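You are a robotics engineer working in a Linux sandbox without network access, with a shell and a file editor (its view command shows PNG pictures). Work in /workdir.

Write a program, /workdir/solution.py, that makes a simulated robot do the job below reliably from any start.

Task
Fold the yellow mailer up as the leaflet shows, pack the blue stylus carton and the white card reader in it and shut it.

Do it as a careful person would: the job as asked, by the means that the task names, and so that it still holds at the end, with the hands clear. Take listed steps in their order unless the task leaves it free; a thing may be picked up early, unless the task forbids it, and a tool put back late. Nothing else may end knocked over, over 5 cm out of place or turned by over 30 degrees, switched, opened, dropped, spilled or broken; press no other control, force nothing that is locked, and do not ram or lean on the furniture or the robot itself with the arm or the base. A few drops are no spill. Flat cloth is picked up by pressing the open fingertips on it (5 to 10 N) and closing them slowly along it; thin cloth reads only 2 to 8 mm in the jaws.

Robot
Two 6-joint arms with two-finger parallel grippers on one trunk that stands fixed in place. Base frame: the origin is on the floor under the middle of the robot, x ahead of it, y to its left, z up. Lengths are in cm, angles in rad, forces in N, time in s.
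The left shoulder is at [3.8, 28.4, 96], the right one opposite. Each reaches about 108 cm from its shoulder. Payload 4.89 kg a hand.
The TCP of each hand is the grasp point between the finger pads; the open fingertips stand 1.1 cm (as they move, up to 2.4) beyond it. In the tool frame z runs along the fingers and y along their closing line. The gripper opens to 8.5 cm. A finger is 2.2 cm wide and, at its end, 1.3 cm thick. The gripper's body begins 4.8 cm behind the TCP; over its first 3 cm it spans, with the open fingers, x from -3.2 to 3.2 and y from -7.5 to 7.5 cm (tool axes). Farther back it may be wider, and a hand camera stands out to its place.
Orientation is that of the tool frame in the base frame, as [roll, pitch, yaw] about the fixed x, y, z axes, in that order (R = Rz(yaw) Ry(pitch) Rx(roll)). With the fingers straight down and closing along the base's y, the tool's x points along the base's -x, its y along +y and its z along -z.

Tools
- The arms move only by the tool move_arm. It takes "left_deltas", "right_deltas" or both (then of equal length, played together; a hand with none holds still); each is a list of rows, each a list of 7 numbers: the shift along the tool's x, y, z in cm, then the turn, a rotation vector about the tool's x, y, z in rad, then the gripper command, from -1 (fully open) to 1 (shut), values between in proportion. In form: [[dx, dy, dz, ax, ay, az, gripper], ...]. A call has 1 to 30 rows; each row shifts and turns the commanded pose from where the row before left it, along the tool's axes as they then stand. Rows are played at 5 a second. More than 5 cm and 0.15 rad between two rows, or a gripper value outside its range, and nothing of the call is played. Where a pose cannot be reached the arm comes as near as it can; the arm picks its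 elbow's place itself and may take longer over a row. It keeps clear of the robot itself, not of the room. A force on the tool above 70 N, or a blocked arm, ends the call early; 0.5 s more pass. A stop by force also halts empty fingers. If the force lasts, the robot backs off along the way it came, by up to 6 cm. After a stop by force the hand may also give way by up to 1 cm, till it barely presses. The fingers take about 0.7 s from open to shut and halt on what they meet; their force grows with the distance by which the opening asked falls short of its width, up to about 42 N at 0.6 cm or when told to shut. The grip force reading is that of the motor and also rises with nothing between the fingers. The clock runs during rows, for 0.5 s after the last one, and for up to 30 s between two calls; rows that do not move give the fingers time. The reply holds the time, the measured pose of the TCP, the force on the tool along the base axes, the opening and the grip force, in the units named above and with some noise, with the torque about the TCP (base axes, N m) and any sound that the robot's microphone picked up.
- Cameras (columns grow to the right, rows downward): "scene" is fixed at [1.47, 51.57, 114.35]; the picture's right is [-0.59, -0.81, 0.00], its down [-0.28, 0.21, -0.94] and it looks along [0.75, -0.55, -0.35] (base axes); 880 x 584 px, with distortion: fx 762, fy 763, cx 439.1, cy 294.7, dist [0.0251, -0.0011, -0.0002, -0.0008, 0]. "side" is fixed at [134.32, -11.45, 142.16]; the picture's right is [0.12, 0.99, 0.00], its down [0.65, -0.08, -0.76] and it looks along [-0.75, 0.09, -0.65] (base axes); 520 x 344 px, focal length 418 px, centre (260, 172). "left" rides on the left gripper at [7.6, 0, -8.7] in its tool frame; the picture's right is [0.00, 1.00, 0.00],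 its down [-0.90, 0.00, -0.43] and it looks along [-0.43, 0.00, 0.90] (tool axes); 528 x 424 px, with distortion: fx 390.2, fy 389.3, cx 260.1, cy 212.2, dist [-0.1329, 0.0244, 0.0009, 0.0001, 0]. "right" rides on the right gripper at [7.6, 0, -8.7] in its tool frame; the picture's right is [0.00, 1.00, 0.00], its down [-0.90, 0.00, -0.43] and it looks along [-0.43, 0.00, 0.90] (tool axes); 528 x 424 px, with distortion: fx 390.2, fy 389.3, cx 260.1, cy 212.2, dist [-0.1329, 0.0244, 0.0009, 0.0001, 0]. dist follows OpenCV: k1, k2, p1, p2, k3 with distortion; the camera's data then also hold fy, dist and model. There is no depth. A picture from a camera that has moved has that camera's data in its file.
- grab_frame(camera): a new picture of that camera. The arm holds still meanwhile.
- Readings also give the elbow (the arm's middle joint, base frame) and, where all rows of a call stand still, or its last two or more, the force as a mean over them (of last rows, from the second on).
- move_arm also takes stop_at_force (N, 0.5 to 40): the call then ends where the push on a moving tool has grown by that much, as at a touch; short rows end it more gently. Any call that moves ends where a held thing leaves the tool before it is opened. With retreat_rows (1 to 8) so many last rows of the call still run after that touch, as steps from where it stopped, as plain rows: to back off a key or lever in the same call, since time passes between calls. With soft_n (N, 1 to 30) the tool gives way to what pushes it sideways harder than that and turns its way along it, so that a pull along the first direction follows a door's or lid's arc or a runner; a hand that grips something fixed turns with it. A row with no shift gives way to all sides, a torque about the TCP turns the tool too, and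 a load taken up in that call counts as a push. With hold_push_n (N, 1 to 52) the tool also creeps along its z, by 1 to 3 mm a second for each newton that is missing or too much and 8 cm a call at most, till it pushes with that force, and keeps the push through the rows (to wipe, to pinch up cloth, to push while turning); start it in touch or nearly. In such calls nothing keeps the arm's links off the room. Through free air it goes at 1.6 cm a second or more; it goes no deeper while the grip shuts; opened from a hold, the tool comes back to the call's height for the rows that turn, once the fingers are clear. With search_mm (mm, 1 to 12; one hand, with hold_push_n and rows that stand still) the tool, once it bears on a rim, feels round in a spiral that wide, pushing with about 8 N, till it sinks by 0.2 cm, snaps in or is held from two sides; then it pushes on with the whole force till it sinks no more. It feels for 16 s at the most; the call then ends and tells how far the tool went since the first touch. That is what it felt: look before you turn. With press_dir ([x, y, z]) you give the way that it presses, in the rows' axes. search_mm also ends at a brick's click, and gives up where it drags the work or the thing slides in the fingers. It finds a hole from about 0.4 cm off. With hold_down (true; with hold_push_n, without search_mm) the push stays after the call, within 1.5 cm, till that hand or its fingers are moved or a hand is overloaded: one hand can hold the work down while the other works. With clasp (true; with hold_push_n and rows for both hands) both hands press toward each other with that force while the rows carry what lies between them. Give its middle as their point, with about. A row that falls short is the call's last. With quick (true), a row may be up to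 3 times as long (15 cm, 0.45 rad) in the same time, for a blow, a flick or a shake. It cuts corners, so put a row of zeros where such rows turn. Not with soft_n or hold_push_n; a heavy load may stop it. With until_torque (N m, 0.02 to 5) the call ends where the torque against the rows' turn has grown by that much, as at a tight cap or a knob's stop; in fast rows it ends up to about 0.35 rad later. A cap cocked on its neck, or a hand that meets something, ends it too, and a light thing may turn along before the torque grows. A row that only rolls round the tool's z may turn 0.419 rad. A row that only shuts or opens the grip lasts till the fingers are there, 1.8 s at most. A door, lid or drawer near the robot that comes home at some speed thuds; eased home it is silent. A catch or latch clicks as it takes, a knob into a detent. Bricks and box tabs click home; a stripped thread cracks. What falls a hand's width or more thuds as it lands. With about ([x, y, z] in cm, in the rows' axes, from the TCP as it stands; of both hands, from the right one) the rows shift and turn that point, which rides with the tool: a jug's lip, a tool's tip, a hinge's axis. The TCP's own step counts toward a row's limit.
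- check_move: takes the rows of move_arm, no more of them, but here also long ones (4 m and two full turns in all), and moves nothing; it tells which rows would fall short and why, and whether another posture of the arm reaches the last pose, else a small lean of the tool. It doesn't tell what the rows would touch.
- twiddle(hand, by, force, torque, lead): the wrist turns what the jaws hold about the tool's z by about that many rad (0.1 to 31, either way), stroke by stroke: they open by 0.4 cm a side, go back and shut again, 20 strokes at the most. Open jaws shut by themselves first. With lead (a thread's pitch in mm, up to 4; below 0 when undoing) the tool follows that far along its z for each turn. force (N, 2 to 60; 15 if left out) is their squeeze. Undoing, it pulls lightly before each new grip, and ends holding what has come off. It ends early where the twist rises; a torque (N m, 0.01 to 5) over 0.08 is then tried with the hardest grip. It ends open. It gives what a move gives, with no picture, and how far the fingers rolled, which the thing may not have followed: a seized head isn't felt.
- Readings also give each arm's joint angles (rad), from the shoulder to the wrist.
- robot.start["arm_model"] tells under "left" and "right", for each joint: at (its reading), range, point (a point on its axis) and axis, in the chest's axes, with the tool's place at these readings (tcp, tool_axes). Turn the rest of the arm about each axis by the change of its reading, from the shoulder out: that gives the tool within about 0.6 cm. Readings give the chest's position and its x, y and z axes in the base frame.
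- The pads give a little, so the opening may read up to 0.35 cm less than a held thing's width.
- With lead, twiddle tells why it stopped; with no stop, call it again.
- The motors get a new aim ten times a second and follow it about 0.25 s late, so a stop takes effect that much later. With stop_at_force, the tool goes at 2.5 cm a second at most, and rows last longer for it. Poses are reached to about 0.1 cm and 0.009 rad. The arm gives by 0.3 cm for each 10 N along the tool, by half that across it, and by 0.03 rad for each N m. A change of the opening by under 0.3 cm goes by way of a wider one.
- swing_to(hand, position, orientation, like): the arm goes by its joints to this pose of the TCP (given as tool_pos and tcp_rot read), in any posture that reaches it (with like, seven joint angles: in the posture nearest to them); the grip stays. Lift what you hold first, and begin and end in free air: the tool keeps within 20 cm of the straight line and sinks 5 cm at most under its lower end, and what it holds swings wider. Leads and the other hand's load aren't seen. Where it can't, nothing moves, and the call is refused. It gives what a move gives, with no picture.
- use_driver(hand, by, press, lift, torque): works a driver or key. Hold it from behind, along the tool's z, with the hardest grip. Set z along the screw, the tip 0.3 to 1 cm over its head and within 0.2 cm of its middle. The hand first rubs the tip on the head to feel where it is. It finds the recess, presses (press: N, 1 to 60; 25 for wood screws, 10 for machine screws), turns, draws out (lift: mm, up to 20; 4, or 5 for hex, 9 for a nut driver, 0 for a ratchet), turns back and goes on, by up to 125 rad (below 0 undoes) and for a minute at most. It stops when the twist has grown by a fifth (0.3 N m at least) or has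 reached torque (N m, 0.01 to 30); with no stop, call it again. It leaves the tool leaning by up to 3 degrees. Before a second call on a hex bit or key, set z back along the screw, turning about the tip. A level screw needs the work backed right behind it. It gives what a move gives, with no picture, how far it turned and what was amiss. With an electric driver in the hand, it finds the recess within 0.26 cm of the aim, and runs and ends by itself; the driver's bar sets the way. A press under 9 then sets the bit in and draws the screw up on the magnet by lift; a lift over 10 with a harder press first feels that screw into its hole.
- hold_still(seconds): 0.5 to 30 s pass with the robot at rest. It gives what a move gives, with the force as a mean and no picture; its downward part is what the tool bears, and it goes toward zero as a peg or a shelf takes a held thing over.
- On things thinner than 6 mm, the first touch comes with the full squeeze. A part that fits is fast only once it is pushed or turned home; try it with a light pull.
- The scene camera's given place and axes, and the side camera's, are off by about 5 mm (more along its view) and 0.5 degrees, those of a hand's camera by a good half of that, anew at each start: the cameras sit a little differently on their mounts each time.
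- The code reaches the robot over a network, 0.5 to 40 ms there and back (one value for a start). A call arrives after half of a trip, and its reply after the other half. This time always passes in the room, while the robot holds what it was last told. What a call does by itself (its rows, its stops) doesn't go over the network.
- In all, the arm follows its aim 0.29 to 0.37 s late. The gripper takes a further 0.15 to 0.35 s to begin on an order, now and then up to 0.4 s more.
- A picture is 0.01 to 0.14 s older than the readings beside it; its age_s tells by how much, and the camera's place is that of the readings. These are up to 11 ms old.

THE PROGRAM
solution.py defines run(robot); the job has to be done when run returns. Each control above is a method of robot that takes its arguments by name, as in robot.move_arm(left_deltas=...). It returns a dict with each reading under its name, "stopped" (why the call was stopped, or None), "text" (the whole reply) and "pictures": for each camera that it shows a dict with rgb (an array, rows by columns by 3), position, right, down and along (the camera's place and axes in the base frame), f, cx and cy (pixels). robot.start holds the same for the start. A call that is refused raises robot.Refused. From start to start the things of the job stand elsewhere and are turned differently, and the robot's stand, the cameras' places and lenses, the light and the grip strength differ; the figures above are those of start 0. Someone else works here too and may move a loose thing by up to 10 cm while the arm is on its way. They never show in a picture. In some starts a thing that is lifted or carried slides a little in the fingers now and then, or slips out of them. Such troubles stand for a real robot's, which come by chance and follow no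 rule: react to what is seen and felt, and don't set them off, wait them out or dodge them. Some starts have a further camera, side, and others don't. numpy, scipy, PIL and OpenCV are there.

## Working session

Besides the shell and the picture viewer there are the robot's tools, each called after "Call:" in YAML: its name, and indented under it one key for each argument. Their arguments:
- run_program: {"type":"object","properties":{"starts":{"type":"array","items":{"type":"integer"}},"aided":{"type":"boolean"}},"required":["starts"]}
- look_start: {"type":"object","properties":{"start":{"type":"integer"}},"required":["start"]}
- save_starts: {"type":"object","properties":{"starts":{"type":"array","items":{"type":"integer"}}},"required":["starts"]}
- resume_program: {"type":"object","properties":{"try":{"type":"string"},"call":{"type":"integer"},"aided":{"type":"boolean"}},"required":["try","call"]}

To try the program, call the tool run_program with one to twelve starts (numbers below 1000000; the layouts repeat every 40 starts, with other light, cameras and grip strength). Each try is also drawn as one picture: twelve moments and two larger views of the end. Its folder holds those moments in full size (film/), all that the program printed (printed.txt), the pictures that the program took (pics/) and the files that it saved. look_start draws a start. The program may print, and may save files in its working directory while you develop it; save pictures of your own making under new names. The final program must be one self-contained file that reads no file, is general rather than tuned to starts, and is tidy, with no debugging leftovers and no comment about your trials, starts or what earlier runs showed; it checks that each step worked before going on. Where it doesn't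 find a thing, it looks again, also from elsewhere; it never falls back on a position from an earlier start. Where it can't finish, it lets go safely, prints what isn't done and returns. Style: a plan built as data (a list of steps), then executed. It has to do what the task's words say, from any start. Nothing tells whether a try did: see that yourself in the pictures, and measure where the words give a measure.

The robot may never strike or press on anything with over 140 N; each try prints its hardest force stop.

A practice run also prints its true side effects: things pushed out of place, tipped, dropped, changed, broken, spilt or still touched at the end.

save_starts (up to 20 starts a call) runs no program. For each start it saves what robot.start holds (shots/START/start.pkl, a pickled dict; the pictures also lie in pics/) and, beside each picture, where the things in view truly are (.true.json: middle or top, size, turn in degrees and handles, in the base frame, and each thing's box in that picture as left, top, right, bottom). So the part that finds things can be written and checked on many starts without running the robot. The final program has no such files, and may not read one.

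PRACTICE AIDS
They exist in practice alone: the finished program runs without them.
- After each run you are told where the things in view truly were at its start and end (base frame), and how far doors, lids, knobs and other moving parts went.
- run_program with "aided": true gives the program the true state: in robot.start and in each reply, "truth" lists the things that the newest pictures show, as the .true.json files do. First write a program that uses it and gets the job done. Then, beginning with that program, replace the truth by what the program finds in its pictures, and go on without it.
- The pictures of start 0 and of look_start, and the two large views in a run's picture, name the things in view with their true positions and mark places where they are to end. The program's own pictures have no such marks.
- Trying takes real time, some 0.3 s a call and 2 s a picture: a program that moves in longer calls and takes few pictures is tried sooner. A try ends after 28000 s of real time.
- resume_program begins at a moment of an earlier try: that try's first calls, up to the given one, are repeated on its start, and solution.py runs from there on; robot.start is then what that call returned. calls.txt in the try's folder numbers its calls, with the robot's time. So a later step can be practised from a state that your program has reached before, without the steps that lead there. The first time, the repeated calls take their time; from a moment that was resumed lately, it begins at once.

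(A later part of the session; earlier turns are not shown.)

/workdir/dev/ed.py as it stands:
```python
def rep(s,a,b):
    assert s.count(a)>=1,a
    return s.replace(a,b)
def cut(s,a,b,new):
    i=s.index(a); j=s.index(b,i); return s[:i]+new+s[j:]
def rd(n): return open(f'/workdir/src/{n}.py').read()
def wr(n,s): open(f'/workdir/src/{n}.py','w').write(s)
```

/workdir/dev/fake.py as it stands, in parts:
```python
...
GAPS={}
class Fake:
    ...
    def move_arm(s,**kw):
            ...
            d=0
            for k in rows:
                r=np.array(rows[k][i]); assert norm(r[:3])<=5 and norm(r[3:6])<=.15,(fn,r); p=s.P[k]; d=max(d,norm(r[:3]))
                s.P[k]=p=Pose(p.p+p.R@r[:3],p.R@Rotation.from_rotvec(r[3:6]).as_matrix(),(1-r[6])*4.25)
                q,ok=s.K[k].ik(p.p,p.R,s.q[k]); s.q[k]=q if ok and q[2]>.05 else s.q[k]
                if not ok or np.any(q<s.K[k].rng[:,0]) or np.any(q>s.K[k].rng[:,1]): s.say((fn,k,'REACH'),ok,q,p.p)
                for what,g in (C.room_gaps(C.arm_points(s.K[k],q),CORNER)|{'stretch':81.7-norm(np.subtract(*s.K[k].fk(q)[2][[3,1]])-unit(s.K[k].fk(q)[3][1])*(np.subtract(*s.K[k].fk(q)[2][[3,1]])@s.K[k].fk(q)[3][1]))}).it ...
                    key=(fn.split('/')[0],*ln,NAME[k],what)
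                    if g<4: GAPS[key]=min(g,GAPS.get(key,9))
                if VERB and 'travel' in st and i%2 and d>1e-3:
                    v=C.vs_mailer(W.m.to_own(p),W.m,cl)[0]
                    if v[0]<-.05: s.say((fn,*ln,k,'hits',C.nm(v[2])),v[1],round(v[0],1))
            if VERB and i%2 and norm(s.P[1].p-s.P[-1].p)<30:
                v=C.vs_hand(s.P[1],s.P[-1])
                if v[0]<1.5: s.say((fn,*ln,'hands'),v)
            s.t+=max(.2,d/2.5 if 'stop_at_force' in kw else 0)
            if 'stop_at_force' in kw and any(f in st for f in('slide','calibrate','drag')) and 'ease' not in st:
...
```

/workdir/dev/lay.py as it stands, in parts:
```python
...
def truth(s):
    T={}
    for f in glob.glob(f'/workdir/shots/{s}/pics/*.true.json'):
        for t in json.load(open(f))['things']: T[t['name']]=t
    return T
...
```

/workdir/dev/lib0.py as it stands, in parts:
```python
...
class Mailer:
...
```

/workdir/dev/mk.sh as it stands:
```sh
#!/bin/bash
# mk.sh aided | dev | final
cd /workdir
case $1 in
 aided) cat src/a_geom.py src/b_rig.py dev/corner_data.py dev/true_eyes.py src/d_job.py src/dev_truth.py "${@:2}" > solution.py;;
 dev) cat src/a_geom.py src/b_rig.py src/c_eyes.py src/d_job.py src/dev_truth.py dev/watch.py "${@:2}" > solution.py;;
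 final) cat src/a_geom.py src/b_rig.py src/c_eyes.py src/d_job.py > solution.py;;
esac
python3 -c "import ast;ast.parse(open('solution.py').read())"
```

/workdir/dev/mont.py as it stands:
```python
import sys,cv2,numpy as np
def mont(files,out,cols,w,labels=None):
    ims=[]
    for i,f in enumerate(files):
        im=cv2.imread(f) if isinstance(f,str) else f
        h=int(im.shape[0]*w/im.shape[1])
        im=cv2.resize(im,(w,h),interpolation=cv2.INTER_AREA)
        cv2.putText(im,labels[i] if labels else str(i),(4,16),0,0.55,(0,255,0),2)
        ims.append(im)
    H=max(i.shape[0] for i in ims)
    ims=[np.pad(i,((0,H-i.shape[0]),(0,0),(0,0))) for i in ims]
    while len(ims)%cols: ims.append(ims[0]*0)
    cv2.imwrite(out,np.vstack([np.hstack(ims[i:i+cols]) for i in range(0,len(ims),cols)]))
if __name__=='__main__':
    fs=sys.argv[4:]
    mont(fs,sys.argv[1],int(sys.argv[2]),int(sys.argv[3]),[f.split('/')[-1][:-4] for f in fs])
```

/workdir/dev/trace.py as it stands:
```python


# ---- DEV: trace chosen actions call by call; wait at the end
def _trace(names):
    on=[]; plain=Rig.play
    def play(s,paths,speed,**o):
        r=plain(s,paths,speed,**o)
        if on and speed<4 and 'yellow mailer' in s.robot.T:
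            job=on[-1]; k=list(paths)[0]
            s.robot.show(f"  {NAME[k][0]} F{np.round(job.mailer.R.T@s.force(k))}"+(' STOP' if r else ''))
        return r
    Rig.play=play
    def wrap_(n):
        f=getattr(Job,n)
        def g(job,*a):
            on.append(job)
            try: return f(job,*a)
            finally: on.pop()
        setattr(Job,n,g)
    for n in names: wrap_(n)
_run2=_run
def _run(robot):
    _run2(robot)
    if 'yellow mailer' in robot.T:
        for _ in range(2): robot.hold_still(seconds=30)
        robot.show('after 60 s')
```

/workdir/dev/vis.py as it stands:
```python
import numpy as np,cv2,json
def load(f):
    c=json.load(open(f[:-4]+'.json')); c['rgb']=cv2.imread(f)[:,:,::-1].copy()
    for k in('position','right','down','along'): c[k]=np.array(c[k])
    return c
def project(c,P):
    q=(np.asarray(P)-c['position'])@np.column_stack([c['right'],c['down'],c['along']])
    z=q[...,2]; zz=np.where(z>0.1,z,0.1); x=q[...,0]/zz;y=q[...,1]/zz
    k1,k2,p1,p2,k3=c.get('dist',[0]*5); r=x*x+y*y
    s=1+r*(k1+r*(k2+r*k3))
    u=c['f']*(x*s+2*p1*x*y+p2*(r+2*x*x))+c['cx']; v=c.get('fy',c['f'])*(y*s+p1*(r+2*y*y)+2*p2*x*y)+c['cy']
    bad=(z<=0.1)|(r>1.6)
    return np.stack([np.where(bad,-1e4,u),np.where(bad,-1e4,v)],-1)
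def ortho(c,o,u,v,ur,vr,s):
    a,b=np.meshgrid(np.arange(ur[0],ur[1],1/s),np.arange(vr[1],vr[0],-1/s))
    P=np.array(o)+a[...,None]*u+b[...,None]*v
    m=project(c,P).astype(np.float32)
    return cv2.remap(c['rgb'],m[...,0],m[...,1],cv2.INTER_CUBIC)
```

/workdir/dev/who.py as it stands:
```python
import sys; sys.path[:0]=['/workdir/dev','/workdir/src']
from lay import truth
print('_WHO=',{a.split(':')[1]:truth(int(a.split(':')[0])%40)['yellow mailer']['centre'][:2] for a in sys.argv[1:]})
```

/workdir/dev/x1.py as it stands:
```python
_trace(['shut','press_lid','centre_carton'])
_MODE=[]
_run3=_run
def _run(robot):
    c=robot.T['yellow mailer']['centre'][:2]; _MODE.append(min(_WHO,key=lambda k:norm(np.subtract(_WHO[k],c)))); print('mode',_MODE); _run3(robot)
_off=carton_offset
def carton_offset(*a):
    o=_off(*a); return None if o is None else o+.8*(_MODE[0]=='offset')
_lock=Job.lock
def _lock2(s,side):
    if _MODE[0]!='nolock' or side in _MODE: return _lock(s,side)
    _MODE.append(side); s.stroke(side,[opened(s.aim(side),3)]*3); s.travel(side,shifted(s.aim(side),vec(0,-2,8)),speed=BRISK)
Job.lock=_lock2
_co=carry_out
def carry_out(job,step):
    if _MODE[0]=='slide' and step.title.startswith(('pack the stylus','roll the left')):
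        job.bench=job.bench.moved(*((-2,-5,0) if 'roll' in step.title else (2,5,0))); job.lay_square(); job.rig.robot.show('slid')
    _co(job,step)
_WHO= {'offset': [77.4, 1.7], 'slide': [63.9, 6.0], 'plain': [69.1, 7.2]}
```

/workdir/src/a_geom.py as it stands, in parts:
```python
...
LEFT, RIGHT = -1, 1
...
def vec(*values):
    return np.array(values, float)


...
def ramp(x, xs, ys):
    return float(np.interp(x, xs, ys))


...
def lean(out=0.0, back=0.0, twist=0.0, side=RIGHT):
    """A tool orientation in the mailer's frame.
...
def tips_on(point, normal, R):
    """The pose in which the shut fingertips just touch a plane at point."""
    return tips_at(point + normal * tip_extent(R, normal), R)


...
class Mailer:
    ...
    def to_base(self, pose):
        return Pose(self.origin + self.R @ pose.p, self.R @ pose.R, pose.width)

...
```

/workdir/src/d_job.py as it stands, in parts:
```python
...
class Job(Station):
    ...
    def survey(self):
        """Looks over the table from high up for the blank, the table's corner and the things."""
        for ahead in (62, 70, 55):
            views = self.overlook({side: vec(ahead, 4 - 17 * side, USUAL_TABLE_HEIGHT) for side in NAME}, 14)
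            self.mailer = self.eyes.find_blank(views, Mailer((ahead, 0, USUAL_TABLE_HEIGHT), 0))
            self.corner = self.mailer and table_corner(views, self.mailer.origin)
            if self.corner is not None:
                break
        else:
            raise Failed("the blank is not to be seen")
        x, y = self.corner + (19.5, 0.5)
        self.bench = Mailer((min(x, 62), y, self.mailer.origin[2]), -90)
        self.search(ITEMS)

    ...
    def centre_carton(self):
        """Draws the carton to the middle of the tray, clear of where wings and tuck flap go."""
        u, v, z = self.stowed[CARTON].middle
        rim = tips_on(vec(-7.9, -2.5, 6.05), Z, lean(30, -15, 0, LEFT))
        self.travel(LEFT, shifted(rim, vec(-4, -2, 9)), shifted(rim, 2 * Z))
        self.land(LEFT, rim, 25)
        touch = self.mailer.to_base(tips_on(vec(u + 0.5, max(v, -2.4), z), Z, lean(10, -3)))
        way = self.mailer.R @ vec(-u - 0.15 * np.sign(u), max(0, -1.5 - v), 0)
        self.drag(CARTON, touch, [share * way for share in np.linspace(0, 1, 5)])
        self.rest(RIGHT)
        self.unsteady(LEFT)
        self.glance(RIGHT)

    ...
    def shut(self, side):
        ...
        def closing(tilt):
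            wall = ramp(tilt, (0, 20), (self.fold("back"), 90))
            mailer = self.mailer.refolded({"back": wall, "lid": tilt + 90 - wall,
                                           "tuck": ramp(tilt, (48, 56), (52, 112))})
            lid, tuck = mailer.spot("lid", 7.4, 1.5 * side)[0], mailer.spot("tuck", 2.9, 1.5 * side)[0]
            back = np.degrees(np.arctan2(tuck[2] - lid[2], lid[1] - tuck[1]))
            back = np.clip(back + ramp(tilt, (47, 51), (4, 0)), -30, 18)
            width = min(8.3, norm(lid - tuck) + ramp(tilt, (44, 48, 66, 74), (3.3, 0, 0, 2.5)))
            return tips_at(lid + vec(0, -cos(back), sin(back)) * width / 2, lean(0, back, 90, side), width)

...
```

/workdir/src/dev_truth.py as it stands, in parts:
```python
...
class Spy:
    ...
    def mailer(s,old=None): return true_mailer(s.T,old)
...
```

```bash
cd /workdir && export OMP_NUM_THREADS=1 && cat dev/lay.py && ls dev && python3 - <<'E'
import sys; sys.path[:0]=['dev','src']
from lay import truth
for s in range(40):
    T=truth(s); print(s, {k[:12]:(v['centre'][:2],v.get('yaw')) for k,v in T.items() if not k.startswith('yellow mailer ')})
E
```

```text
import sys,json,glob,os; sys.path[:0]=['/workdir/src','/workdir/dev']
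from a_geom import *
from vis import *
from mont import mont
def truth(s):
    T={}
    for f in glob.glob(f'/workdir/shots/{s}/pics/*.true.json'):
        for t in json.load(open(f))['things']: T[t['name']]=t
    return T
if __name__=='__main__':
  ims=[]
  for s in range(40):
    T=truth(s); f=f'/workdir/shots/{s}/pics/000_side.png'
    if not os.path.exists(f): f=f.replace('side','scene')
    im=ortho(load(f),(0,0,74),-Y,X,(-55,45),(30,125),2.4)[:,:,::-1].copy()
    im=np.clip(im*(110/max(30,np.median(im[110:170,100:160]))),0,255).astype(np.uint8)
    px=lambda p:(int((55-p[1])*2.4),int((125-p[0])*2.4))
    for x in range(40,125,20):
        for y in range(-40,55,20): cv2.circle(im,px((x,y)),1,(0,0,255),-1)
    ims.append(im)
  mont(ims,'/workdir/pics/lay.png',8,240)
clear.py
corner_data.py
corners.py
d1.py
d2.py
d3.py
d4.py
d_job_035.py
data.py
e1.py
e2.py
e3.py
e4.py
ed.py
evali.py
evalr.py
evalv.py
fake.py
job1.py
job1_034.py
kin.py
lay.py
lib0.py
mk.sh
mkres.py
mont.py
plan.py
r.py
res.py
res_data.py
summ.py
trace.py
true_eyes.py
vis.py
watch.py
who.py
x1.py
x1base.py
0 {'yellow maile': ([60.3, 6.3], -23.0), 'blue stylus ': ([82.6, -9.0], -139.0), 'white card r': ([80.0, -23.3], 159.0)}
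1 {'yellow maile': ([70.5, 11.4], 59.0), 'blue stylus ': ([99.2, -5.4], -174.0), 'white card r': ([79.5, -9.1], 65.0)}
2 {'yellow maile': ([66.8, 2.6], -30.0), 'blue stylus ': ([86.1, -22.6], -111.0), 'white card r': ([95.3, -12.1], 172.0)}
3 {'yellow maile': ([67.2, 19.0], -148.0), 'blue stylus ': ([94.3, 2.3], -19.0), 'white card r': ([89.8, -6.5], 111.0), 'magnifying g': ([66.5, -56.6], -131.0), 'lid': ([54.4, -87.0], -140.0), 'biscuit tin': ([54.4, -87.0], -140.0)}
4 {'yellow maile': ([77.4, 1.7], -63.0), 'blue stylus ': ([101.6, -16.5], -175.0), 'white card r': ([91.7, -24.2], 4.0), 'magnifying g': ([66.5, -56.6], -131.0), 'paperback': ([79.1, -70.2], -135.0), 'book': ([84.5, -68.3], -135.0)}
5 {'yellow maile': ([63.9, 6.0], -26.0), 'blue stylus ': ([102.6, -7.3], -114.0), 'white card r': ([87.1, 9.8], -92.0), 'magnifying g': ([66.5, -56.6], -131.0)}
6 {'yellow maile': ([69.1, 7.2], -77.0), 'blue stylus ': ([88.8, -19.3], -16.0), 'white card r': ([98.9, 0.0], -175.0), 'leaflet': ([96.3, 36.0], -45.0)}
7 {'yellow maile': ([64.1, -1.9], -51.0), 'blue stylus ': ([100.8, -3.8], -48.0), 'white card r': ([89.0, -19.4], 102.0), 'leaflet': ([95.9, 25.7], -53.0)}
8 {'yellow maile': ([68.6, 5.3], -43.0), 'blue stylus ': ([97.3, 2.4], -29.0), 'white card r': ([90.0, -18.2], -163.0), 'magnifying g': ([73.5, -56.6], -131.0)}
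9 {'yellow maile': ([69.2, 1.8], -43.0), 'blue stylus ': ([94.0, -2.3], 45.0), 'white card r': ([97.3, -20.3], 0.0), 'magnifying g': ([66.5, -56.6], -131.0), 'paperback': ([89.5, -59.8], -135.0)}
10 {'yellow maile': ([73.3, -0.1], -30.0), 'blue stylus ': ([105.4, -9.2], 21.0), 'white card r': ([90.9, -28.4], -42.0)}
11 {'yellow maile': ([65.8, -1.5], -55.0), 'blue stylus ': ([97.1, -13.8], 170.0), 'white card r': ([87.0, -22.3], 51.0)}
12 {'yellow maile': ([67.7, 2.1], 170.0), 'blue stylus ': ([88.4, -10.8], 49.0), 'white card r': ([87.8, -28.4], 59.0), 'magnifying g': ([66.5, -63.7], -131.0)}
13 {'yellow maile': ([74.3, 14.1], -110.0), 'blue stylus ': ([99.9, -10.3], -48.0), 'white card r': ([95.6, -19.9], 92.0), 'lid': ([58.0, -83.5], -140.0), 'biscuit tin': ([58.0, -83.5], -140.0), 'magnifying g': ([70.0, -53.0], -131.0)}
14 {'yellow maile': ([72.5, -3.7], -47.0), 'blue stylus ': ([102.8, -3.6], -25.0), 'white card r': ([94.9, -10.9], 53.0), 'magnifying g': ([70.0, -60.1], -131.0), 'leaflet': ([101.9, 29.3], -44.0)}
15 {'yellow maile': ([69.5, 9.8], -33.0), 'blue stylus ': ([94.6, -6.0], 139.0), 'white card r': ([91.3, -13.5], -163.0)}
16 {'yellow maile': ([66.6, 16.9], 157.0), 'blue stylus ': ([97.2, 2.7], -16.0), 'white card r': ([91.3, -20.6], -126.0)}
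17 {'yellow maile': ([69.0, 7.1], -96.0), 'blue stylus ': ([84.9, -17.3], 129.0), 'white card r': ([102.9, -6.2], -56.0), 'magnifying g': ([66.5, -56.6], -131.0)}
18 {'yellow maile': ([68.4, 15.7], -81.0), 'blue stylus ': ([96.3, -0.2], -76.0), 'white card r': ([85.4, -9.8], 13.0), 'magnifying g': ([66.5, -56.6], -131.0)}
19 {'yellow maile': ([68.9, 11.8], -23.0), 'blue stylus ': ([99.7, -1.2], 143.0), 'white card r': ([100.2, -12.8], -29.0)}
20 {'yellow maile': ([65.0, 2.1], -21.0), 'blue stylus ': ([97.2, -8.3], -72.0), 'white card r': ([92.0, -20.8], -73.0)}
21 {'yellow maile': ([62.7, -1.0], -50.0), 'blue stylus ': ([99.2, -1.9], -47.0), 'white card r': ([94.2, -21.7], -13.0)}
22 {'yellow maile': ([73.3, 11.4], -153.0), 'blue stylus ': ([99.4, 2.2], -115.0), 'white card r': ([94.5, -13.4], -91.0), 'leaflet': ([97.5, 35.1], -41.0), 'magnifying g': ([66.5, -56.6], -131.0), 'paperback': ([89.5, -59.8], -135.0), 'book': ([89.2, -63.5], -135.0)}
23 {'yellow maile': ([63.8, 1.5], -27.0), 'blue stylus ': ([76.3, -19.5], -44.0), 'white card r': ([89.8, -16.6], -45.0)}
24 {'yellow maile': ([69.4, -1.2], -36.0), 'blue stylus ': ([93.4, -5.5], 140.0), 'white card r': ([76.4, -22.8], 29.0), 'magnifying g': ([66.5, -63.7], -131.0)}
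25 {'yellow maile': ([69.7, 13.1], -63.0), 'blue stylus ': ([102.2, -15.7], 4.0), 'white card r': ([88.0, -12.9], 142.0), 'magnifying g': ([66.5, -56.6], -131.0)}
26 {'yellow maile': ([74.2, 2.1], -35.0), 'blue stylus ': ([102.5, -10.2], -145.0), 'white card r': ([85.0, -18.9], 119.0), 'leaflet': ([98.5, 34.7], -45.0)}
27 {'yellow maile': ([70.9, 1.6], -27.0), 'blue stylus ': ([89.5, -21.7], 161.0), 'white card r': ([95.2, 1.5], 180.0)}
28 {'yellow maile': ([64.6, 6.1], -79.0), 'blue stylus ': ([92.6, -15.2], 106.0), 'white card r': ([85.1, -27.5], 128.0), 'leaflet': ([94.8, 26.8], -38.0)}
29 {'yellow maile': ([75.1, 10.2], 8.0), 'blue stylus ': ([95.3, -6.0], -156.0), 'white card r': ([79.1, -14.9], -122.0)}
30 {'yellow maile': ([71.9, 6.3], -14.0), 'blue stylus ': ([98.7, -4.4], -90.0), 'white card r': ([86.2, -12.2], -86.0), 'magnifying g': ([70.0, -60.1], -131.0)}
31 {'yellow maile': ([66.5, 12.5], -61.0), 'blue stylus ': ([87.3, -0.1], -140.0), 'white card r': ([93.5, -23.9], -164.0), 'magnifying g': ([66.5, -56.6], -131.0), 'lid': ([54.4, -87.0], -140.0), 'biscuit tin': ([54.4, -87.0], -140.0)}
32 {'yellow maile': ([70.7, 2.5], -67.0), 'blue stylus ': ([105.3, -6.2], -154.0), 'white card r': ([92.0, -19.5], 72.0)}
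33 {'yellow maile': ([68.9, 6.1], -69.0), 'blue stylus ': ([98.0, -8.2], 116.0), 'white card r': ([87.9, -20.9], 37.0), 'magnifying g': ([66.5, -56.6], -131.0)}
34 {'yellow maile': ([67.2, 7.2], 90.0), 'blue stylus ': ([94.5, -10.9], 10.0), 'white card r': ([82.6, -6.6], 28.0)}
35 {'yellow maile': ([64.1, 10.7], -27.0), 'blue stylus ': ([86.5, -16.1], 81.0), 'white card r': ([96.4, -2.1], -51.0)}
36 {'yellow maile': ([66.4, 10.4], -49.0), 'blue stylus ': ([94.3, -4.8], -130.0), 'white card r': ([84.8, -18.6], 46.0)}
37 {'yellow maile': ([77.9, -2.9], -11.0), 'blue stylus ': ([92.2, -18.1], -155.0), 'white card r': ([103.2, -25.8], 41.0)}
38 {'yellow maile': ([67.5, 3.9], -40.0), 'blue stylus ': ([94.4, -10.2], 48.0), 'white card r': ([92.1, 6.1], -142.0)}
39 {'yellow maile': ([65.2, 9.7], -110.0), 'blue stylus ': ([91.6, -17.9], 103.0), 'white card r': ([77.1, -19.4], 32.0), 'leaflet': ([94.6, 30.0], -45.0)}
```

```bash
cd /workdir && export OMP_NUM_THREADS=1 && cat dev/corner_data.py | cut -c1-1500; cat dev/corners.py | head -40; sed -i 's/min(x, 62), y/x, y/' src/d_job.py; (time python3 dev/fake.py 8 46.2 15.3) 2>&1 | cut -c1-900
```

```text
CORNERS=[((67.2,19.0),(39.5,15.4)),((64.1,-1.9),(36.7,11.7)),((67.2,7.2),(37,13.3)),((75.1,10.2),(39.8,15.9)),((67.5,3.9),(42,8.5)),((73.3,-.1),(39,9.2)),((63.9,6.0),(41,12.5))]
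import sys; sys.path[:0]=['/workdir/src','/workdir/dev']
from lay import *
from scipy import ndimage
out=[]; ims=[]
for s in range(40):
    T=truth(s); best=None; M=[]
    for cam in('side','scene'):
        f=f'/workdir/shots/{s}/pics/000_{cam}.png'
        if not os.path.exists(f): continue
        im=cv2.GaussianBlur(ortho(load(f),(0,0,74),-Y,X,(-55,45),(25,125),3).astype(np.float32),(0,0),1)
        xs=125-np.arange(300)/3; ys=55-np.arange(300)/3; XX,YY=np.meshgrid(xs,ys,indexing='ij')
        ch=np.log((im[...,0]+3)/(im[...,2]+3)); L=im.mean(2)
        yel=(im[...,1]-im[...,2])/(im[...,1]+im[...,2]+1)>.42
        ref=(XX>85)&(XX<100)&(YY>-10)&(YY<5)&(L>15)
        tab=(np.abs(ch-np.median(ch[ref]))<.13)&(L>.55*np.median(L[ref]))
        tab=ndimage.binary_opening(tab,iterations=1); lab,n=ndimage.label(tab|ndimage.binary_dilation(yel&(L>40),iterations=3)); tab&=lab==np.bincount(lab[ref&tab]).argmax()
        k=tab&(XX<70)
        M.append((np.percentile((XX+YY)[k],.3),np.percentile((XX-YY)[k],.3)))
    a,b=M[0]; out.append((T['yellow mailer']['centre'][:2],(round((a+b)/2,1),round((a-b)/2,1)))); print(s,np.round([((a+b)/2,(a-b)/2) for a,b in M],1).tolist(),end=' | ' if s%3<2 else '\n')
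open('/workdir/dev/corner_data.py','w').write('CORNERS='+repr([(tuple(a),tuple(map(float,b))) for a,b in out])+'\n')
find the blank and the things t=7 calls=3 pics=5
   slid [67.71 10.8  74.  ] -43.0
   slid [65.73 15.25 74.  ] -85.3
   slid [65.7  15.74 74.  ] -89.52999999999999
lay the blank square t=46 calls=18 pics=13
take its measure t=80 calls=30 pics=23
clear room around it t=96 calls=37 pics=29
raise the front wall t=149 calls=58 pics=33
      pry -1 REACH False [0.14 1.38 0.06 1.43 1.57 0.15] [93.9  15.98 85.39]
raise the back wall t=253 calls=95 pics=38
turn the right ears in t=298 calls=112 pics=41
turn the left ears in t=343 calls=129 pics=44
roll the left wall over its ears t=427 calls=159 pics=49
roll the right wall over its ears t=494 calls=184 pics=53
pack the stylus carton t=583 calls=229 pics=65
pack the card reader t=612 calls=241 pics=70
fold the tuck flap and the left wing t=658 calls=259 pics=73
fold the right wing t=691 calls=274 pics=76
      shut 1 REACH False [ 0.48  1.15  0.22  1.09  1.43 -1.12] [69.88 10.28 95.77]
tuck the lid in t=728 calls=288 pics=79
The mailer is folded, packed and shut.
GAPS overlook 62 right stretch 3.0; rest 57 right stretch 2.3; calibrate 242 right stretch 0.9; calibrate 245 right stretch 1.6; drag 567 right stretch 3.3; drag 568 right stretch 3.3; drag 571 right stretch 3.3; pry 277 left stretch 0.0; pry 278 left stretch 0.8; pry 279 left stretch 1.2; pry 281 left stretch 2.6; glance 68 left stretch 3.1; swing_back_up 332 left stretch 3.0; raise_back 358 left stretch 0.5; raise_back 358 left leaflet 3.3; overfold 290 left stretch 0.5; turn_ear 384 left leaflet 2.8; turn_ear 385 left leaflet 3.2; set_upright 409 left stretch 0.2; set_upright 411 left stretch 0.2; roll 441 left sideb 3.9; drag 572 right stretch 2.8; find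 520 right stretch 3.9; grasp 595 right stretch 0.7; grasp 596 right stretch 2.2; grasp 598 right stretch 2.4; pick_up 621 right stretch 2.3; bring_over 630 right stretch 3.9; inspect 506 right stretch 2.3; nudge_carton 672 right stret

real	0m24.675s
user	0m24.473s
sys	0m0.124s
```

```bash
cd /workdir && export OMP_NUM_THREADS=1 && ls shots/8/pics shots/13/pics && cat dev/vis.py | head -40 && python3 - <<'E'
import sys; sys.path[:0]=['/workdir/src','/workdir/dev']
from lay import *
ims=[]
for s in (8,13,14,30):
  for cam in ('side','scene'):
    f=f'/workdir/shots/{s}/pics/000_{cam}.png'
    if not os.path.exists(f): ims.append(np.zeros((300,300,3),np.uint8)); continue
    im=ortho(load(f),(0,0,74),-Y,X,(-40,35),(25,100),4)[:,:,::-1].copy()
    im=np.clip(im*(120/max(30,np.median(im[50:150,100:200]))),0,255).astype(np.uint8)
    px=lambda p:(int((40-p[1])*4),int((100-p[0])*4))
    for x in range(30,100,10):
        for y in range(-30,41,10): cv2.circle(im,px((x,y)),2 if (x,y)==(40,10) else 1,(0,0,255),-1)
    ims.append(im)
mont(ims,'/workdir/pics/lay2.png',4,300)
E
```

```text
shots/13/pics:
000_left.json
000_left.png
000_left.true.json
000_right.json
000_right.png
000_right.true.json
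000_scene.json
000_scene.png
000_scene.true.json
000_side.json
000_side.png
000_side.true.json

shots/8/pics:
000_left.json
000_left.png
000_left.true.json
000_right.json
000_right.png
000_right.true.json
000_scene.json
000_scene.png
000_scene.true.json
000_side.json
000_side.png
000_side.true.json
import numpy as np,cv2,json
def load(f):
    c=json.load(open(f[:-4]+'.json')); c['rgb']=cv2.imread(f)[:,:,::-1].copy()
    for k in('position','right','down','along'): c[k]=np.array(c[k])
    return c
def project(c,P):
    q=(np.asarray(P)-c['position'])@np.column_stack([c['right'],c['down'],c['along']])
    z=q[...,2]; zz=np.where(z>0.1,z,0.1); x=q[...,0]/zz;y=q[...,1]/zz
    k1,k2,p1,p2,k3=c.get('dist',[0]*5); r=x*x+y*y
    s=1+r*(k1+r*(k2+r*k3))
    u=c['f']*(x*s+2*p1*x*y+p2*(r+2*x*x))+c['cx']; v=c.get('fy',c['f'])*(y*s+p1*(r+2*y*y)+2*p2*x*y)+c['cy']
    bad=(z<=0.1)|(r>1.6)
    return np.stack([np.where(bad,-1e4,u),np.where(bad,-1e4,v)],-1)
def ortho(c,o,u,v,ur,vr,s):
    a,b=np.meshgrid(np.arange(ur[0],ur[1],1/s),np.arange(vr[1],vr[0],-1/s))
    P=np.array(o)+a[...,None]*u+b[...,None]*v
    m=project(c,P).astype(np.float32)
    return cv2.remap(c['rgb'],m[...,0],m[...,1],cv2.INTER_CUBIC)
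```

View /workdir/pics/lay2.png

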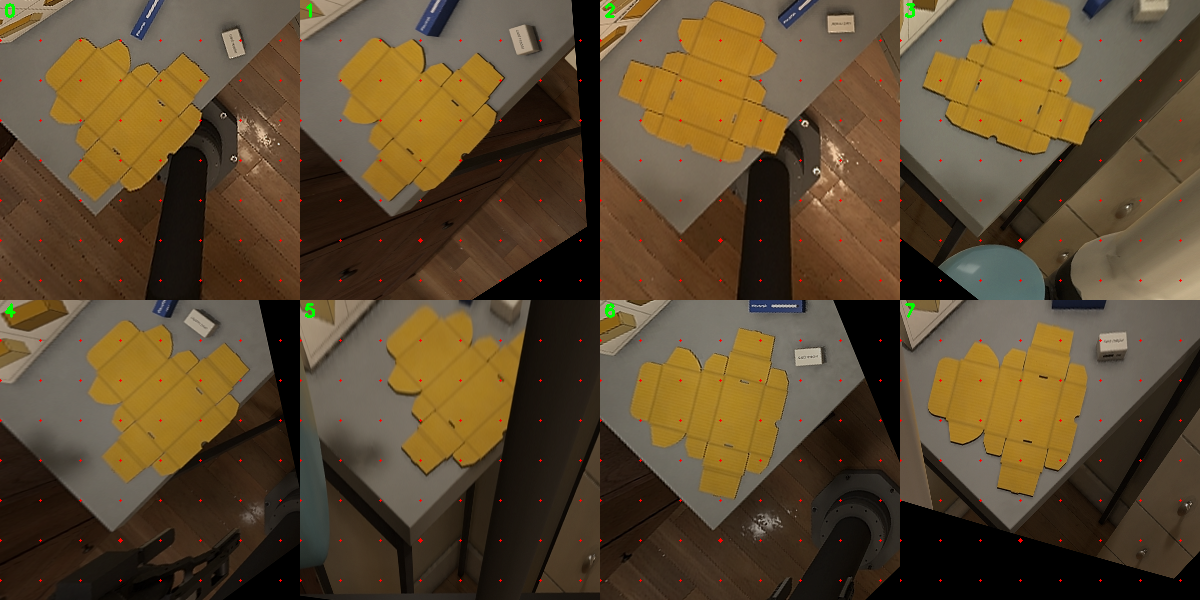

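```bash
cd /workdir && export OMP_NUM_THREADS=1 && python3 - <<'E'
import sys; sys.path[:0]=['dev']
from ed import *
s=rd('d_job')
s=rep(s,"""        x, y = self.corner + (19.5, 0.5)
        self.bench = Mailer((x, y, self.mailer.origin[2]), -90)""","""        inset = ramp(self.corner[0], (41, 46), (19.5, 18))
        self.bench = Mailer((*(self.corner + (inset, 0)), self.mailer.origin[2]), -90)""")
s=rep(s,"""back = np.clip(back + ramp(tilt, (47, 51), (4, 0)), -30, 18)""","""back = np.clip(back + ramp(tilt, (47, 51), (4, 0)), -30, ramp(tilt, (0, 40), (6, 18)))""")
s=rep(s,"""        rim = tips_on(vec(-7.9, -2.5, 6.05), Z, lean(30, -15, 0, LEFT))""","""        rim = tips_on(vec(-8.2, -2.5, 6.05), Z, lean(35, -10, 90, LEFT))""")
s=rep(s,"""touch = self.mailer.to_base(tips_on(vec(u + 0.5, max(v, -2.4), z), Z, lean(10, -3)))""","""touch = self.mailer.to_base(tips_on(vec(u + 1.5, max(v, -2.4), z), Z, lean(10, -3)))""")
wr('d_job',s)
f=open('dev/fake.py').read()
f=f.replace("if g<4: GAPS","if g<(2 if what=='stretch' else 3): GAPS")
open('dev/fake.py','w').write(f)
E
(python3 dev/fake.py 8 46.2 15.8 v > /tmp/a.txt 2>&1 &  python3 dev/fake.py 13 42.5 19.5 v > /tmp/b.txt 2>&1; wait); grep -v "t=" /tmp/a.txt; echo; grep -v "t=" /tmp/b.txt
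```

```text
   slid [66.36 10.8  74.  ] -43.0
   slid [64.25 15.25 74.  ] -85.3
   slid [64.2  15.74 74.  ] -89.52999999999999
      pry/stroke 281 hands (np.float64(1.436354015337775), 'box', 'cam')
      overfold/stroke 291 hands (np.float64(1.3773615995521005), 'body0', 'cam')
      swing_back_up 333 -1 hits lid pad- -0.2
      release 640 1 hits lid outer- -0.5
      release 640 1 hits tuck outer- -0.5
      fold_wing 744 -1 hits wingL link+ -0.5
      fold_wing 744 1 hits wingR link- -0.5
The mailer is folded, packed and shut.
GAPS pry 277 left stretch 1.3; raise_back 358 left stretch 1.9; overfold 290 left stretch 1.9; set_upright 409 left stretch 1.6; set_upright 411 left stretch 1.6

   slid [63.15 20.81 74.  ] -110.0
   slid [61.68 19.63 74.  ] -92.0
      pry/stroke 281 hands (np.float64(1.4363540153377639), 'box', 'cam')
      overfold/stroke 291 hands (np.float64(1.3773615995521387), 'body0', 'cam')
      swing_back_up 333 -1 hits lid pad- -0.2
      release 640 1 hits lid outer- -0.5
      release 640 1 hits tuck outer- -0.5
      fold_wing 744 -1 hits wingL link+ -0.5
      fold_wing 744 1 hits wingR link- -0.5
The mailer is folded, packed and shut.
GAPS calibrate 242 right stretch 1.7; drag 567 right books 2.0; drag 568 right books 2.0; drag 571 right books 2.0
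```

```bash
cd /workdir && export OMP_NUM_THREADS=1 && python3 - <<'E'
import sys; sys.path[:0]=['dev']
from ed import *
s=rd('d_job')
s=rep(s,"""rim = tips_on(vec(-8.2, -2.5, 6.05), Z, lean(35, -10, 90, LEFT))""","""rim = tips_on(vec(-7.6, -2.5, 6.05), Z, lean(32, -10, 90, LEFT))""")
wr('d_job',s)
E
python3 dev/fake.py 8 46.2 15.8 v | grep -i "centre\|drag"; cp dev/x1base.py dev/x1.py; sed -i "s/_trace(\['shut','press_lid','centre_carton'\])/_trace(['lock','press_lid','centre_carton'])/" dev/x1.py; python3 dev/who.py 48:offset 53:plain >> dev/x1.py; dev/mk.sh dev dev/trace.py dev/x1.py
```

```text
(no output)
```

Call:
run_program:
  starts: [48,53]
  aided: true

```text
start 48: the program ran to its end; ended at 987 s after 385 calls; force stops 0; side effects: none; picture: runs/043_start48/film.png
truly, at the start (base frame, cm): yellow mailer middle [68.6, 5.3, 74.1], turned -43.0 degrees; blue stylus carton middle [97.3, 2.4, 74.8], turned -29.0 degrees; yellow mailer inside top [68.8, 5.6, 74.3], turned -43.0 degrees; white card reader middle [90.0, -18.2, 74.8], turned -163.0 degrees; magnifying glass middle [73.5, -56.6, 82.9], turned -131.0 degrees; yellow mailer left inner wall middle [55.3, 17.6, 74.1], turned to -0.0 degrees (shut 90.0, open 0.0); yellow mailer left wall top middle [57.6, 15.5, 74.1], turned to -0.0 degrees (shut 90.0, open 0.0); yellow mailer left outer wall middle [60.0, 13.3, 74.1], turned to -0.0 degrees (shut 90.0, open 0.0); yellow mailer left back ear middle [66.1, 18.4, 74.1], turned to 0.0 degrees (shut 90.0, open 0.0); yellow mailer left front ear middle [55.3, 6.8, 74.1], turned to -0.0 degrees (shut 90.0, open 0.0); yellow mailer right front ear middle [71.0, -7.8, 74.1], turned to -0.0 degrees (shut 90.0, open 0.0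); yellow mailer left lid wing middle [72.3, 23.7, 74.1], turned to 0.0 degrees (shut 90.0, open 0.0); yellow mailer right inner wall middle [81.8, -7.1, 74.1], turned to -0.0 degrees (shut 90.0, open 0.0); yellow mailer right wall top middle [79.5, -4.9, 74.1], turned to -0.0 degrees (shut 90.0, open 0.0); paperback middle [96.6, -59.8, 90.9], turned -135.0 degrees; yellow mailer right outer wall middle [77.2, -2.7, 74.1], turned to -0.0 degrees (shut 90.0, open 0.0)
truly, at the end (base frame, cm): yellow mailer middle [65.6, 14.6, 74.1], turned -89.0 degrees; blue stylus carton middle [63.8, 14.4, 75.1], turned 92.0 degrees; yellow mailer inside top [66.0, 14.7, 74.3], turned -89.0 degrees; white card reader middle [67.9, 14.6, 75.1], turned -87.0 degrees; yellow mailer right wall top middle [65.8, 6.1, 80.0], turned to 87.9 degrees (shut 90.0, open 0.0); yellow mailer left wall top middle [65.4, 23.2, 80.0], turned to 90.4 degrees (shut 90.0, open 0.0); yellow mailer right front ear middle [62.5, 6.1, 77.1], turned to 89.4 degrees (shut 90.0, open 0.0); yellow mailer left front ear middle [62.2, 23.1, 77.1], turned to 89.4 degrees (shut 90.0, open 0.0); yellow mailer right lid wing middle [65.8, 6.9, 77.6], turned to 88.9 degrees (shut 90.0, open 0.0); yellow mailer right outer wall middle [65.8, 5.8, 77.1], turned to 89.5 degrees (shut 90.0, open 0.0); yellow mailer left lid wing middle [65.6, 22.4, 77.6], turned to 88.9 degrees (shut 90.0, open 0.0); yellow mailer right inner wall middle [65.8, 6.5, 77.2], turned to 91.4 degrees (shut 90.0, open 0.0); yellow mailer left outer wall middle [65.4, 23.5, 77.1], turned to 89.5 degrees (shut 90.0, open 0.0); yellow mailer left inner wall middle [65.5, 22.8, 77.1], turned to 88.9 degrees (shut 90.0, open 0.0); yellow mailer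 lid middle [65.6, 14.7, 79.7], turned to 91.3 degrees (shut 90.0, open 0.0); yellow mailer front wall middle [60.1, 14.5, 77.0], turned to 83.8 degrees (shut 90.0, open 0.0)
truly, parts that move: yellow mailer left inner wall turns from 90 (shut) to 0 (open) degrees: -0 at the start, -0.1 to 135.1 on the way, 88.9 at the end; yellow mailer left wall top turns from 90 (shut) to 0 (open) degrees: -0 at the start, -0.4 to 91.7 on the way, 90.4 at the end; yellow mailer left outer wall turns from 90 (shut) to 0 (open) degrees: -0 at the start, -0 to 90.5 on the way, 89.5 at the end; yellow mailer left back ear turns from 90 (shut) to 0 (open) degrees: 0 at the start, -22.7 to 155.9 on the way, 89.5 at the end; yellow mailer left front ear turns from 90 (shut) to 0 (open) degrees: -0 at the start, -70.3 to 159 on the way, 89.4 at the end; yellow mailer right front ear turns from 90 (shut) to 0 (open) degrees: -0 at the start, -70.3 to 155.5 on the way, 89.4 at the end; yellow mailer left lid wing turns from 90 (shut) to 0 (open) degrees: 0 at the start, 0 to 140.7 on the way, 88.9 at the end; yellow mailer right inner wall turns from 90 (shut) to 0 (open) degrees: -0 at the start, -0 to 136.3 on the way, 91.4 at the end
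mode ['offset']
    stylus [97.3  2.4 75.7] -29.0
    card r [ 90.  -18.2  75.6] -163.0
#8 t13   @ 68.6 5.3 74.1 -43.0 0
   item err card reader 8 [-1.26  1.4   0.3 ]
corner [45.06 15.71]
#15 t31   @ 66.4 11.1 74.2 -42.0 0
   item err card reader 15 [-1.26  1.4   0.3 ]
#22 t51   @ 64.9 14.9 74.2 -88.0 0
    stylus [87.9 -7.  75.7] -21.0
#75 t152  front=32 @ 65.4 14.9 74.1 -88.0 0
#89 t185  front=88 feL=-35 feR=-35
#100 t218  tuck=32
#116 t259  front=85 back=59 tuck=16 @ 65.1 14.9 74.2 -88.0 0
#133 t309  back=84 beL=-10 beR=-10
#154 t368  front=79 back=74 feR=81 beR=78
#174 t426  front=76 back=71 feL=83 beL=82
#186 t462  front=88 back=85
#193 t480  innerL=23
#200 t510   l F[ 1. -1. -0.] front=86 back=83 feL=90 beL=90 outerL=90 topL=56 innerL=121 @ 65.4 14.8 74.1 -88.0 0
#201 t512   l F[-2. -0. 18.] topL=74 innerL=105
   ! 202 heard: click
#203 t516   l F[-0. -1. 31.] topL=87 innerL=93
#208 t524   l F[ 0. -2. 38.] topL=90 innerL=90
#209 t526   l F[1. 0. 1.] 
#210 t528   l F[ 0.  0. -0.] 
#211 t529   l F[-0.  0.  0.] 
#227 t571  innerR=23
#236 t602   r F[-1. -3.  9.] feR=90 beR=90 outerR=90 topR=55 innerR=122 @ 66.1 14.9 74.1 -85.0 0
#237 t605   r F[ 3. -0. 19.] topR=60 innerR=119
#238 t607   r F[ 3. -5. 29.] topR=80 innerR=100
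   ! 239 heard: click
#239 t609   r F[ 4. -4. 41.] topR=90 innerR=90
#240 t611   r F[1. 1. 4.] 
#241 t614   r F[ 0. -0.  0.]  @ 65.7 14.7 74.2 -87.0 0
#242 t615   r F[ 1. -0.  1.] 
#249 t626  topL=88
    stylus [95.2 -7.5 75.7] -21.0
    stylus [87.9 -7.4 75.7] -21.0
    offset 0.35 true [0.34 0.05 2.54] 1
    stylus [64.8 15.4 76. ] 92.0 own [-0.72 -0.58  2.  ]
#286 t706   l F[1. 0. 0.]  @ 65.4 14.7 74.1 -88.0 0
#287 t707   l F[ 0. -1.  2.] 
#288 t709   l F[-0. -7. 25.] topL=91
#290 t713   r F[ 0.  0. -0.] STOP 
#291 t715   r F[-4.  1.  8.] 
#294 t722   l F[-1.  1. -0.] 
    stylus [65.1 14.7 76. ] 92.0 own [-0.01 -0.4   2.  ]
    stylus [64.  14.6 76. ] 92.0 own [ 0.05 -1.5   2.  ]
    card r [68.1 14.8 75.9] -88.0 own [-0.01  2.6   1.9 ]
#346 t831  tuck=60 wingL=88 wingR=2
#365 t874  back=86 tuck=58 topR=89 wingR=88
   eye#365 2 a0.88 d(-0.04,0.05,-0.02,-0.5) lid-6/-0
#383 t921  front=84 back=91 lid=91 tuck=88
The mailer is folded, packed and shut.
#385 t987 after 60 s

start 53: the program ran to its end; ended at 895 s after 351 calls; force stops 0; side effects: none; picture: runs/043_start53/film.png
truly, at the start (base frame, cm): yellow mailer middle [74.3, 14.1, 74.1], turned -110.0 degrees; blue stylus carton middle [99.9, -10.3, 74.8], turned -48.0 degrees; yellow mailer inside top [74.7, 14.0, 74.3], turned -110.0 degrees; white card reader middle [95.6, -19.9, 74.8], turned 92.0 degrees; yellow mailer right inner wall middle [68.0, -2.9, 74.1], turned to -0.0 degrees (shut 90.0, open 0.0); yellow mailer right wall top middle [69.1, 0.1, 74.1], turned to -0.0 degrees (shut 90.0, open 0.0); yellow mailer right outer wall middle [70.2, 3.1, 74.1], turned to -0.0 degrees (shut 90.0, open 0.0); yellow mailer left front ear middle [70.7, 27.0, 74.1], turned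 to -0.0 degrees (shut 90.0, open 0.0); yellow mailer front wall middle [66.8, 16.9, 74.1], turned to 0.0 degrees (shut 90.0, open 0.0); yellow mailer right front ear middle [63.2, 6.8, 74.1], turned to -0.0 degrees (shut 90.0, open 0.0); magnifying glass middle [70.0, -53.0, 82.9], turned -131.0 degrees; yellow mailer right back ear middle [78.0, 1.3, 74.1], turned to 0.0 degrees (shut 90.0, open 0.0); yellow mailer left outer wall middle [78.4, 25.1, 74.1], turned to -0.0 degrees (shut 90.0, open 0.0); yellow mailer left wall top middle [79.6, 28.2, 74.1], turned to -0.0 degrees (shut 90.0, open 0.0); yellow mailer left inner wall middle [80.7, 31.1, 74.1], turned to -0.0 degrees (shut 90.0, open 0.0); yellow mailer right lid wing middle [85.9, -0.6, 74.1], turned to 0.0 degrees (shut 90.0, open 0.0)
truly, at the end (base frame, cm): yellow mailer middle [63.3, 19.9, 74.1], turned -94.0 degrees; blue stylus carton middle [61.6, 19.8, 75.1], turned 88.0 degrees; yellow mailer inside top [63.7, 19.9, 74.3], turned -94.0 degrees; white card reader middle [66.0, 19.8, 75.1], turned 87.0 degrees; yellow mailer right wall top middle [62.7, 11.4, 80.0], turned to 86.2 degrees (shut 90.0, open 0.0); yellow mailer left wall top middle [63.9, 28.4, 80.0], turned to 85.9 degrees (shut 90.0, open 0.0); yellow mailer left front ear middle [60.7, 28.6, 77.2], turned to 89.4 degrees (shut 90.0, open 0.0); yellow mailer right front ear middle [59.5, 11.7, 77.2], turned to 89.4 degrees (shut 90.0, open 0.0); yellow mailer right lid wing middle [62.9, 12.2, 77.6], turned to 89.0 degrees (shut 90.0, open 0.0); yellow mailer left lid wing middle [64.0, 27.6, 77.6], turned to 89.0 degrees (shut 90.0, open 0.0); yellow mailer right outer wall middle [62.7, 11.1, 77.1], turned to 89.5 degrees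 (shut 90.0, open 0.0); yellow mailer right inner wall middle [62.8, 11.8, 77.2], turned to 93.1 degrees (shut 90.0, open 0.0); yellow mailer left outer wall middle [63.9, 28.8, 77.1], turned to 89.5 degrees (shut 90.0, open 0.0); yellow mailer left inner wall middle [63.9, 28.1, 77.2], turned to 93.4 degrees (shut 90.0, open 0.0); yellow mailer lid middle [63.3, 19.9, 79.7], turned to 91.3 degrees (shut 90.0, open 0.0); yellow mailer right back ear middle [65.6, 11.2, 76.9], turned to 89.4 degrees (shut 90.0, open 0.0)
truly, parts that move: yellow mailer right inner wall turns from 90 (shut) to 0 (open) degrees: -0 at the start, -0.1 to 138.2 on the way, 93.1 at the end; yellow mailer right wall top turns from 90 (shut) to 0 (open) degrees: -0 at the start, -0.1 to 89.9 on the way, 86.2 at the end; yellow mailer right outer wall turns from 90 (shut) to 0 (open) degrees: -0 at the start, -8.6 to 90.5 on the way, 89.5 at the end; yellow mailer left front ear turns from 90 (shut) to 0 (open) degrees: -0 at the start, -62.3 to 157.8 on the way, 89.4 at the end; yellow mailer front wall turns from 90 (shut) to 0 (open) degrees: 0 at the start, 0 to 156.4 on the way, 83.2 at the end; yellow mailer right front ear turns from 90 (shut) to 0 (open) degrees: -0 at the start, -62.3 to 157.4 on the way, 89.4 at the end; yellow mailer right back ear turns from 90 (shut) to 0 (open) degrees: 0 at the start, -23.7 to 152.7 on the way, 89.4 at the end; yellow mailer left outer wall turns from 90 (shut) to 0 (open) degrees: -0 at the start, -0 to 90.5 on the way, 89.5 at the end
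ight hand OOR: row 1 (row 1: joint 3 at its end (1 is at the shoulder); short by 4.0 cm and 0.0 rad)
find the blank and the things: a hand cannot get to its goal
#12 t19   @ 74.3 14.1 74.1 -110.0 0
corner [42.75 19.64]
#27 t51   @ 62.9 21.4 74.2 -110.0 0
#34 t65   @ 62.3 19.7 74.2 -94.0 0
#69 t128  front=32 @ 62.8 19.6 74.1 -93.0 0
   ! 79 right hand OOR: row 3 (row 3: the arm would meet the other arm; short by 2.8 cm and 0.14 rad)
   ! 80 right hand OOR: row 1 (row 1: the arm would meet the other arm; short by 2.9 cm and 0.14 rad)
raise the front wall: a hand cannot get to its goal
   ! 81 right hand OOR: row 5 (row 5: the arm would meet the other arm; short by 1.3 cm and 0.0 rad)
#86 t166  front=86 feL=-29 feR=-29
#91 t177  front=81
   eye#91 1 a0.88 d(-0.08,-0.10,-0.03,-0.2) front87/81
#97 t197  tuck=34
#113 t236  back=60 tuck=15
#130 t285  back=84 beL=-10 beR=-10 @ 62.4 19.8 74.2 -93.0 0
#150 t340  front=77 back=74 feR=84 beR=80
#170 t396  front=74 back=69 feL=82 beL=81
#182 t429  front=86 back=85
#188 t446  innerL=30
#195 t475   l F[-3. -1.  4.] front=84 back=82 feL=90 beL=90 outerL=90 topL=57 innerL=121 @ 63.0 19.7 74.1 -94.0 0
#196 t477   l F[-5. -4. 18.] topL=73 innerL=107
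   ! 197 heard: click
#197 t479   l F[-5. -2. 28.] topL=84 innerL=97
#198 t482   l F[-5. -1. 42.] topL=89 innerL=92
#199 t484   l F[0. 1. 0.] 
#200 t486   l F[ 0. -0. -0.] 
#201 t487   l F[0. 0. 0.] 
   eye#207 2 a0.88 d(-0.06,0.02,-0.03,-0.5) feL83/89 beL83/89
#212 t513  topL=87 innerL=93
#218 t528  innerR=30 @ 63.1 20.0 74.1 -95.0 0
#225 t557   r F[ 5. -1.  5.] feR=90 beR=90 outerR=90 topR=56 innerR=122 @ 63.4 19.9 74.1 -93.0 0
#226 t559   r F[ 7. -3. 20.] topR=64 innerR=116
   ! 227 heard: click
#227 t561   r F[ 8. -5. 29.] topR=80 innerR=100
#228 t563   r F[ 8. -4. 44.] back=84 topR=90 innerR=91
#229 t566   r F[ 4. -2.  7.] 
#230 t568   r F[ 0.  1. -0.] 
#231 t569   r F[-0. -0.  0.] 
#238 t580   @ 63.1 19.8 74.1 -94.0 0
    stylus [86.3 -6.2 75.7] -48.0
    offset -0.35 true [-0.05 -0.02  2.1 ] 0
    stylus [62.3 19.6 76. ] 86.0 own [ 0.26 -0.78  2.  ]
    stylus [61.4 19.7 76. ] 87.0 own [ 0.22 -1.69  2.  ]
    card r [ 89.6 -18.2  75.6] 92.0
    card r [65.8 19.6 75.9] 86.0 own [0.01 2.71 1.9 ]
#312 t743  tuck=60 wingL=89
#331 t784  back=86 topR=87 innerR=92 wingR=88
#336 t795   @ 63.3 19.9 74.3 -93.0 1
   eye#336 1 a0.86 d(-0.29,0.06,-0.03,-0.1) lid-6/-1
#349 t829  back=91 lid=91 tuck=88 @ 63.3 19.9 74.1 -94.0 0
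The mailer is folded, packed and shut.
#351 t895 after 60 s
```

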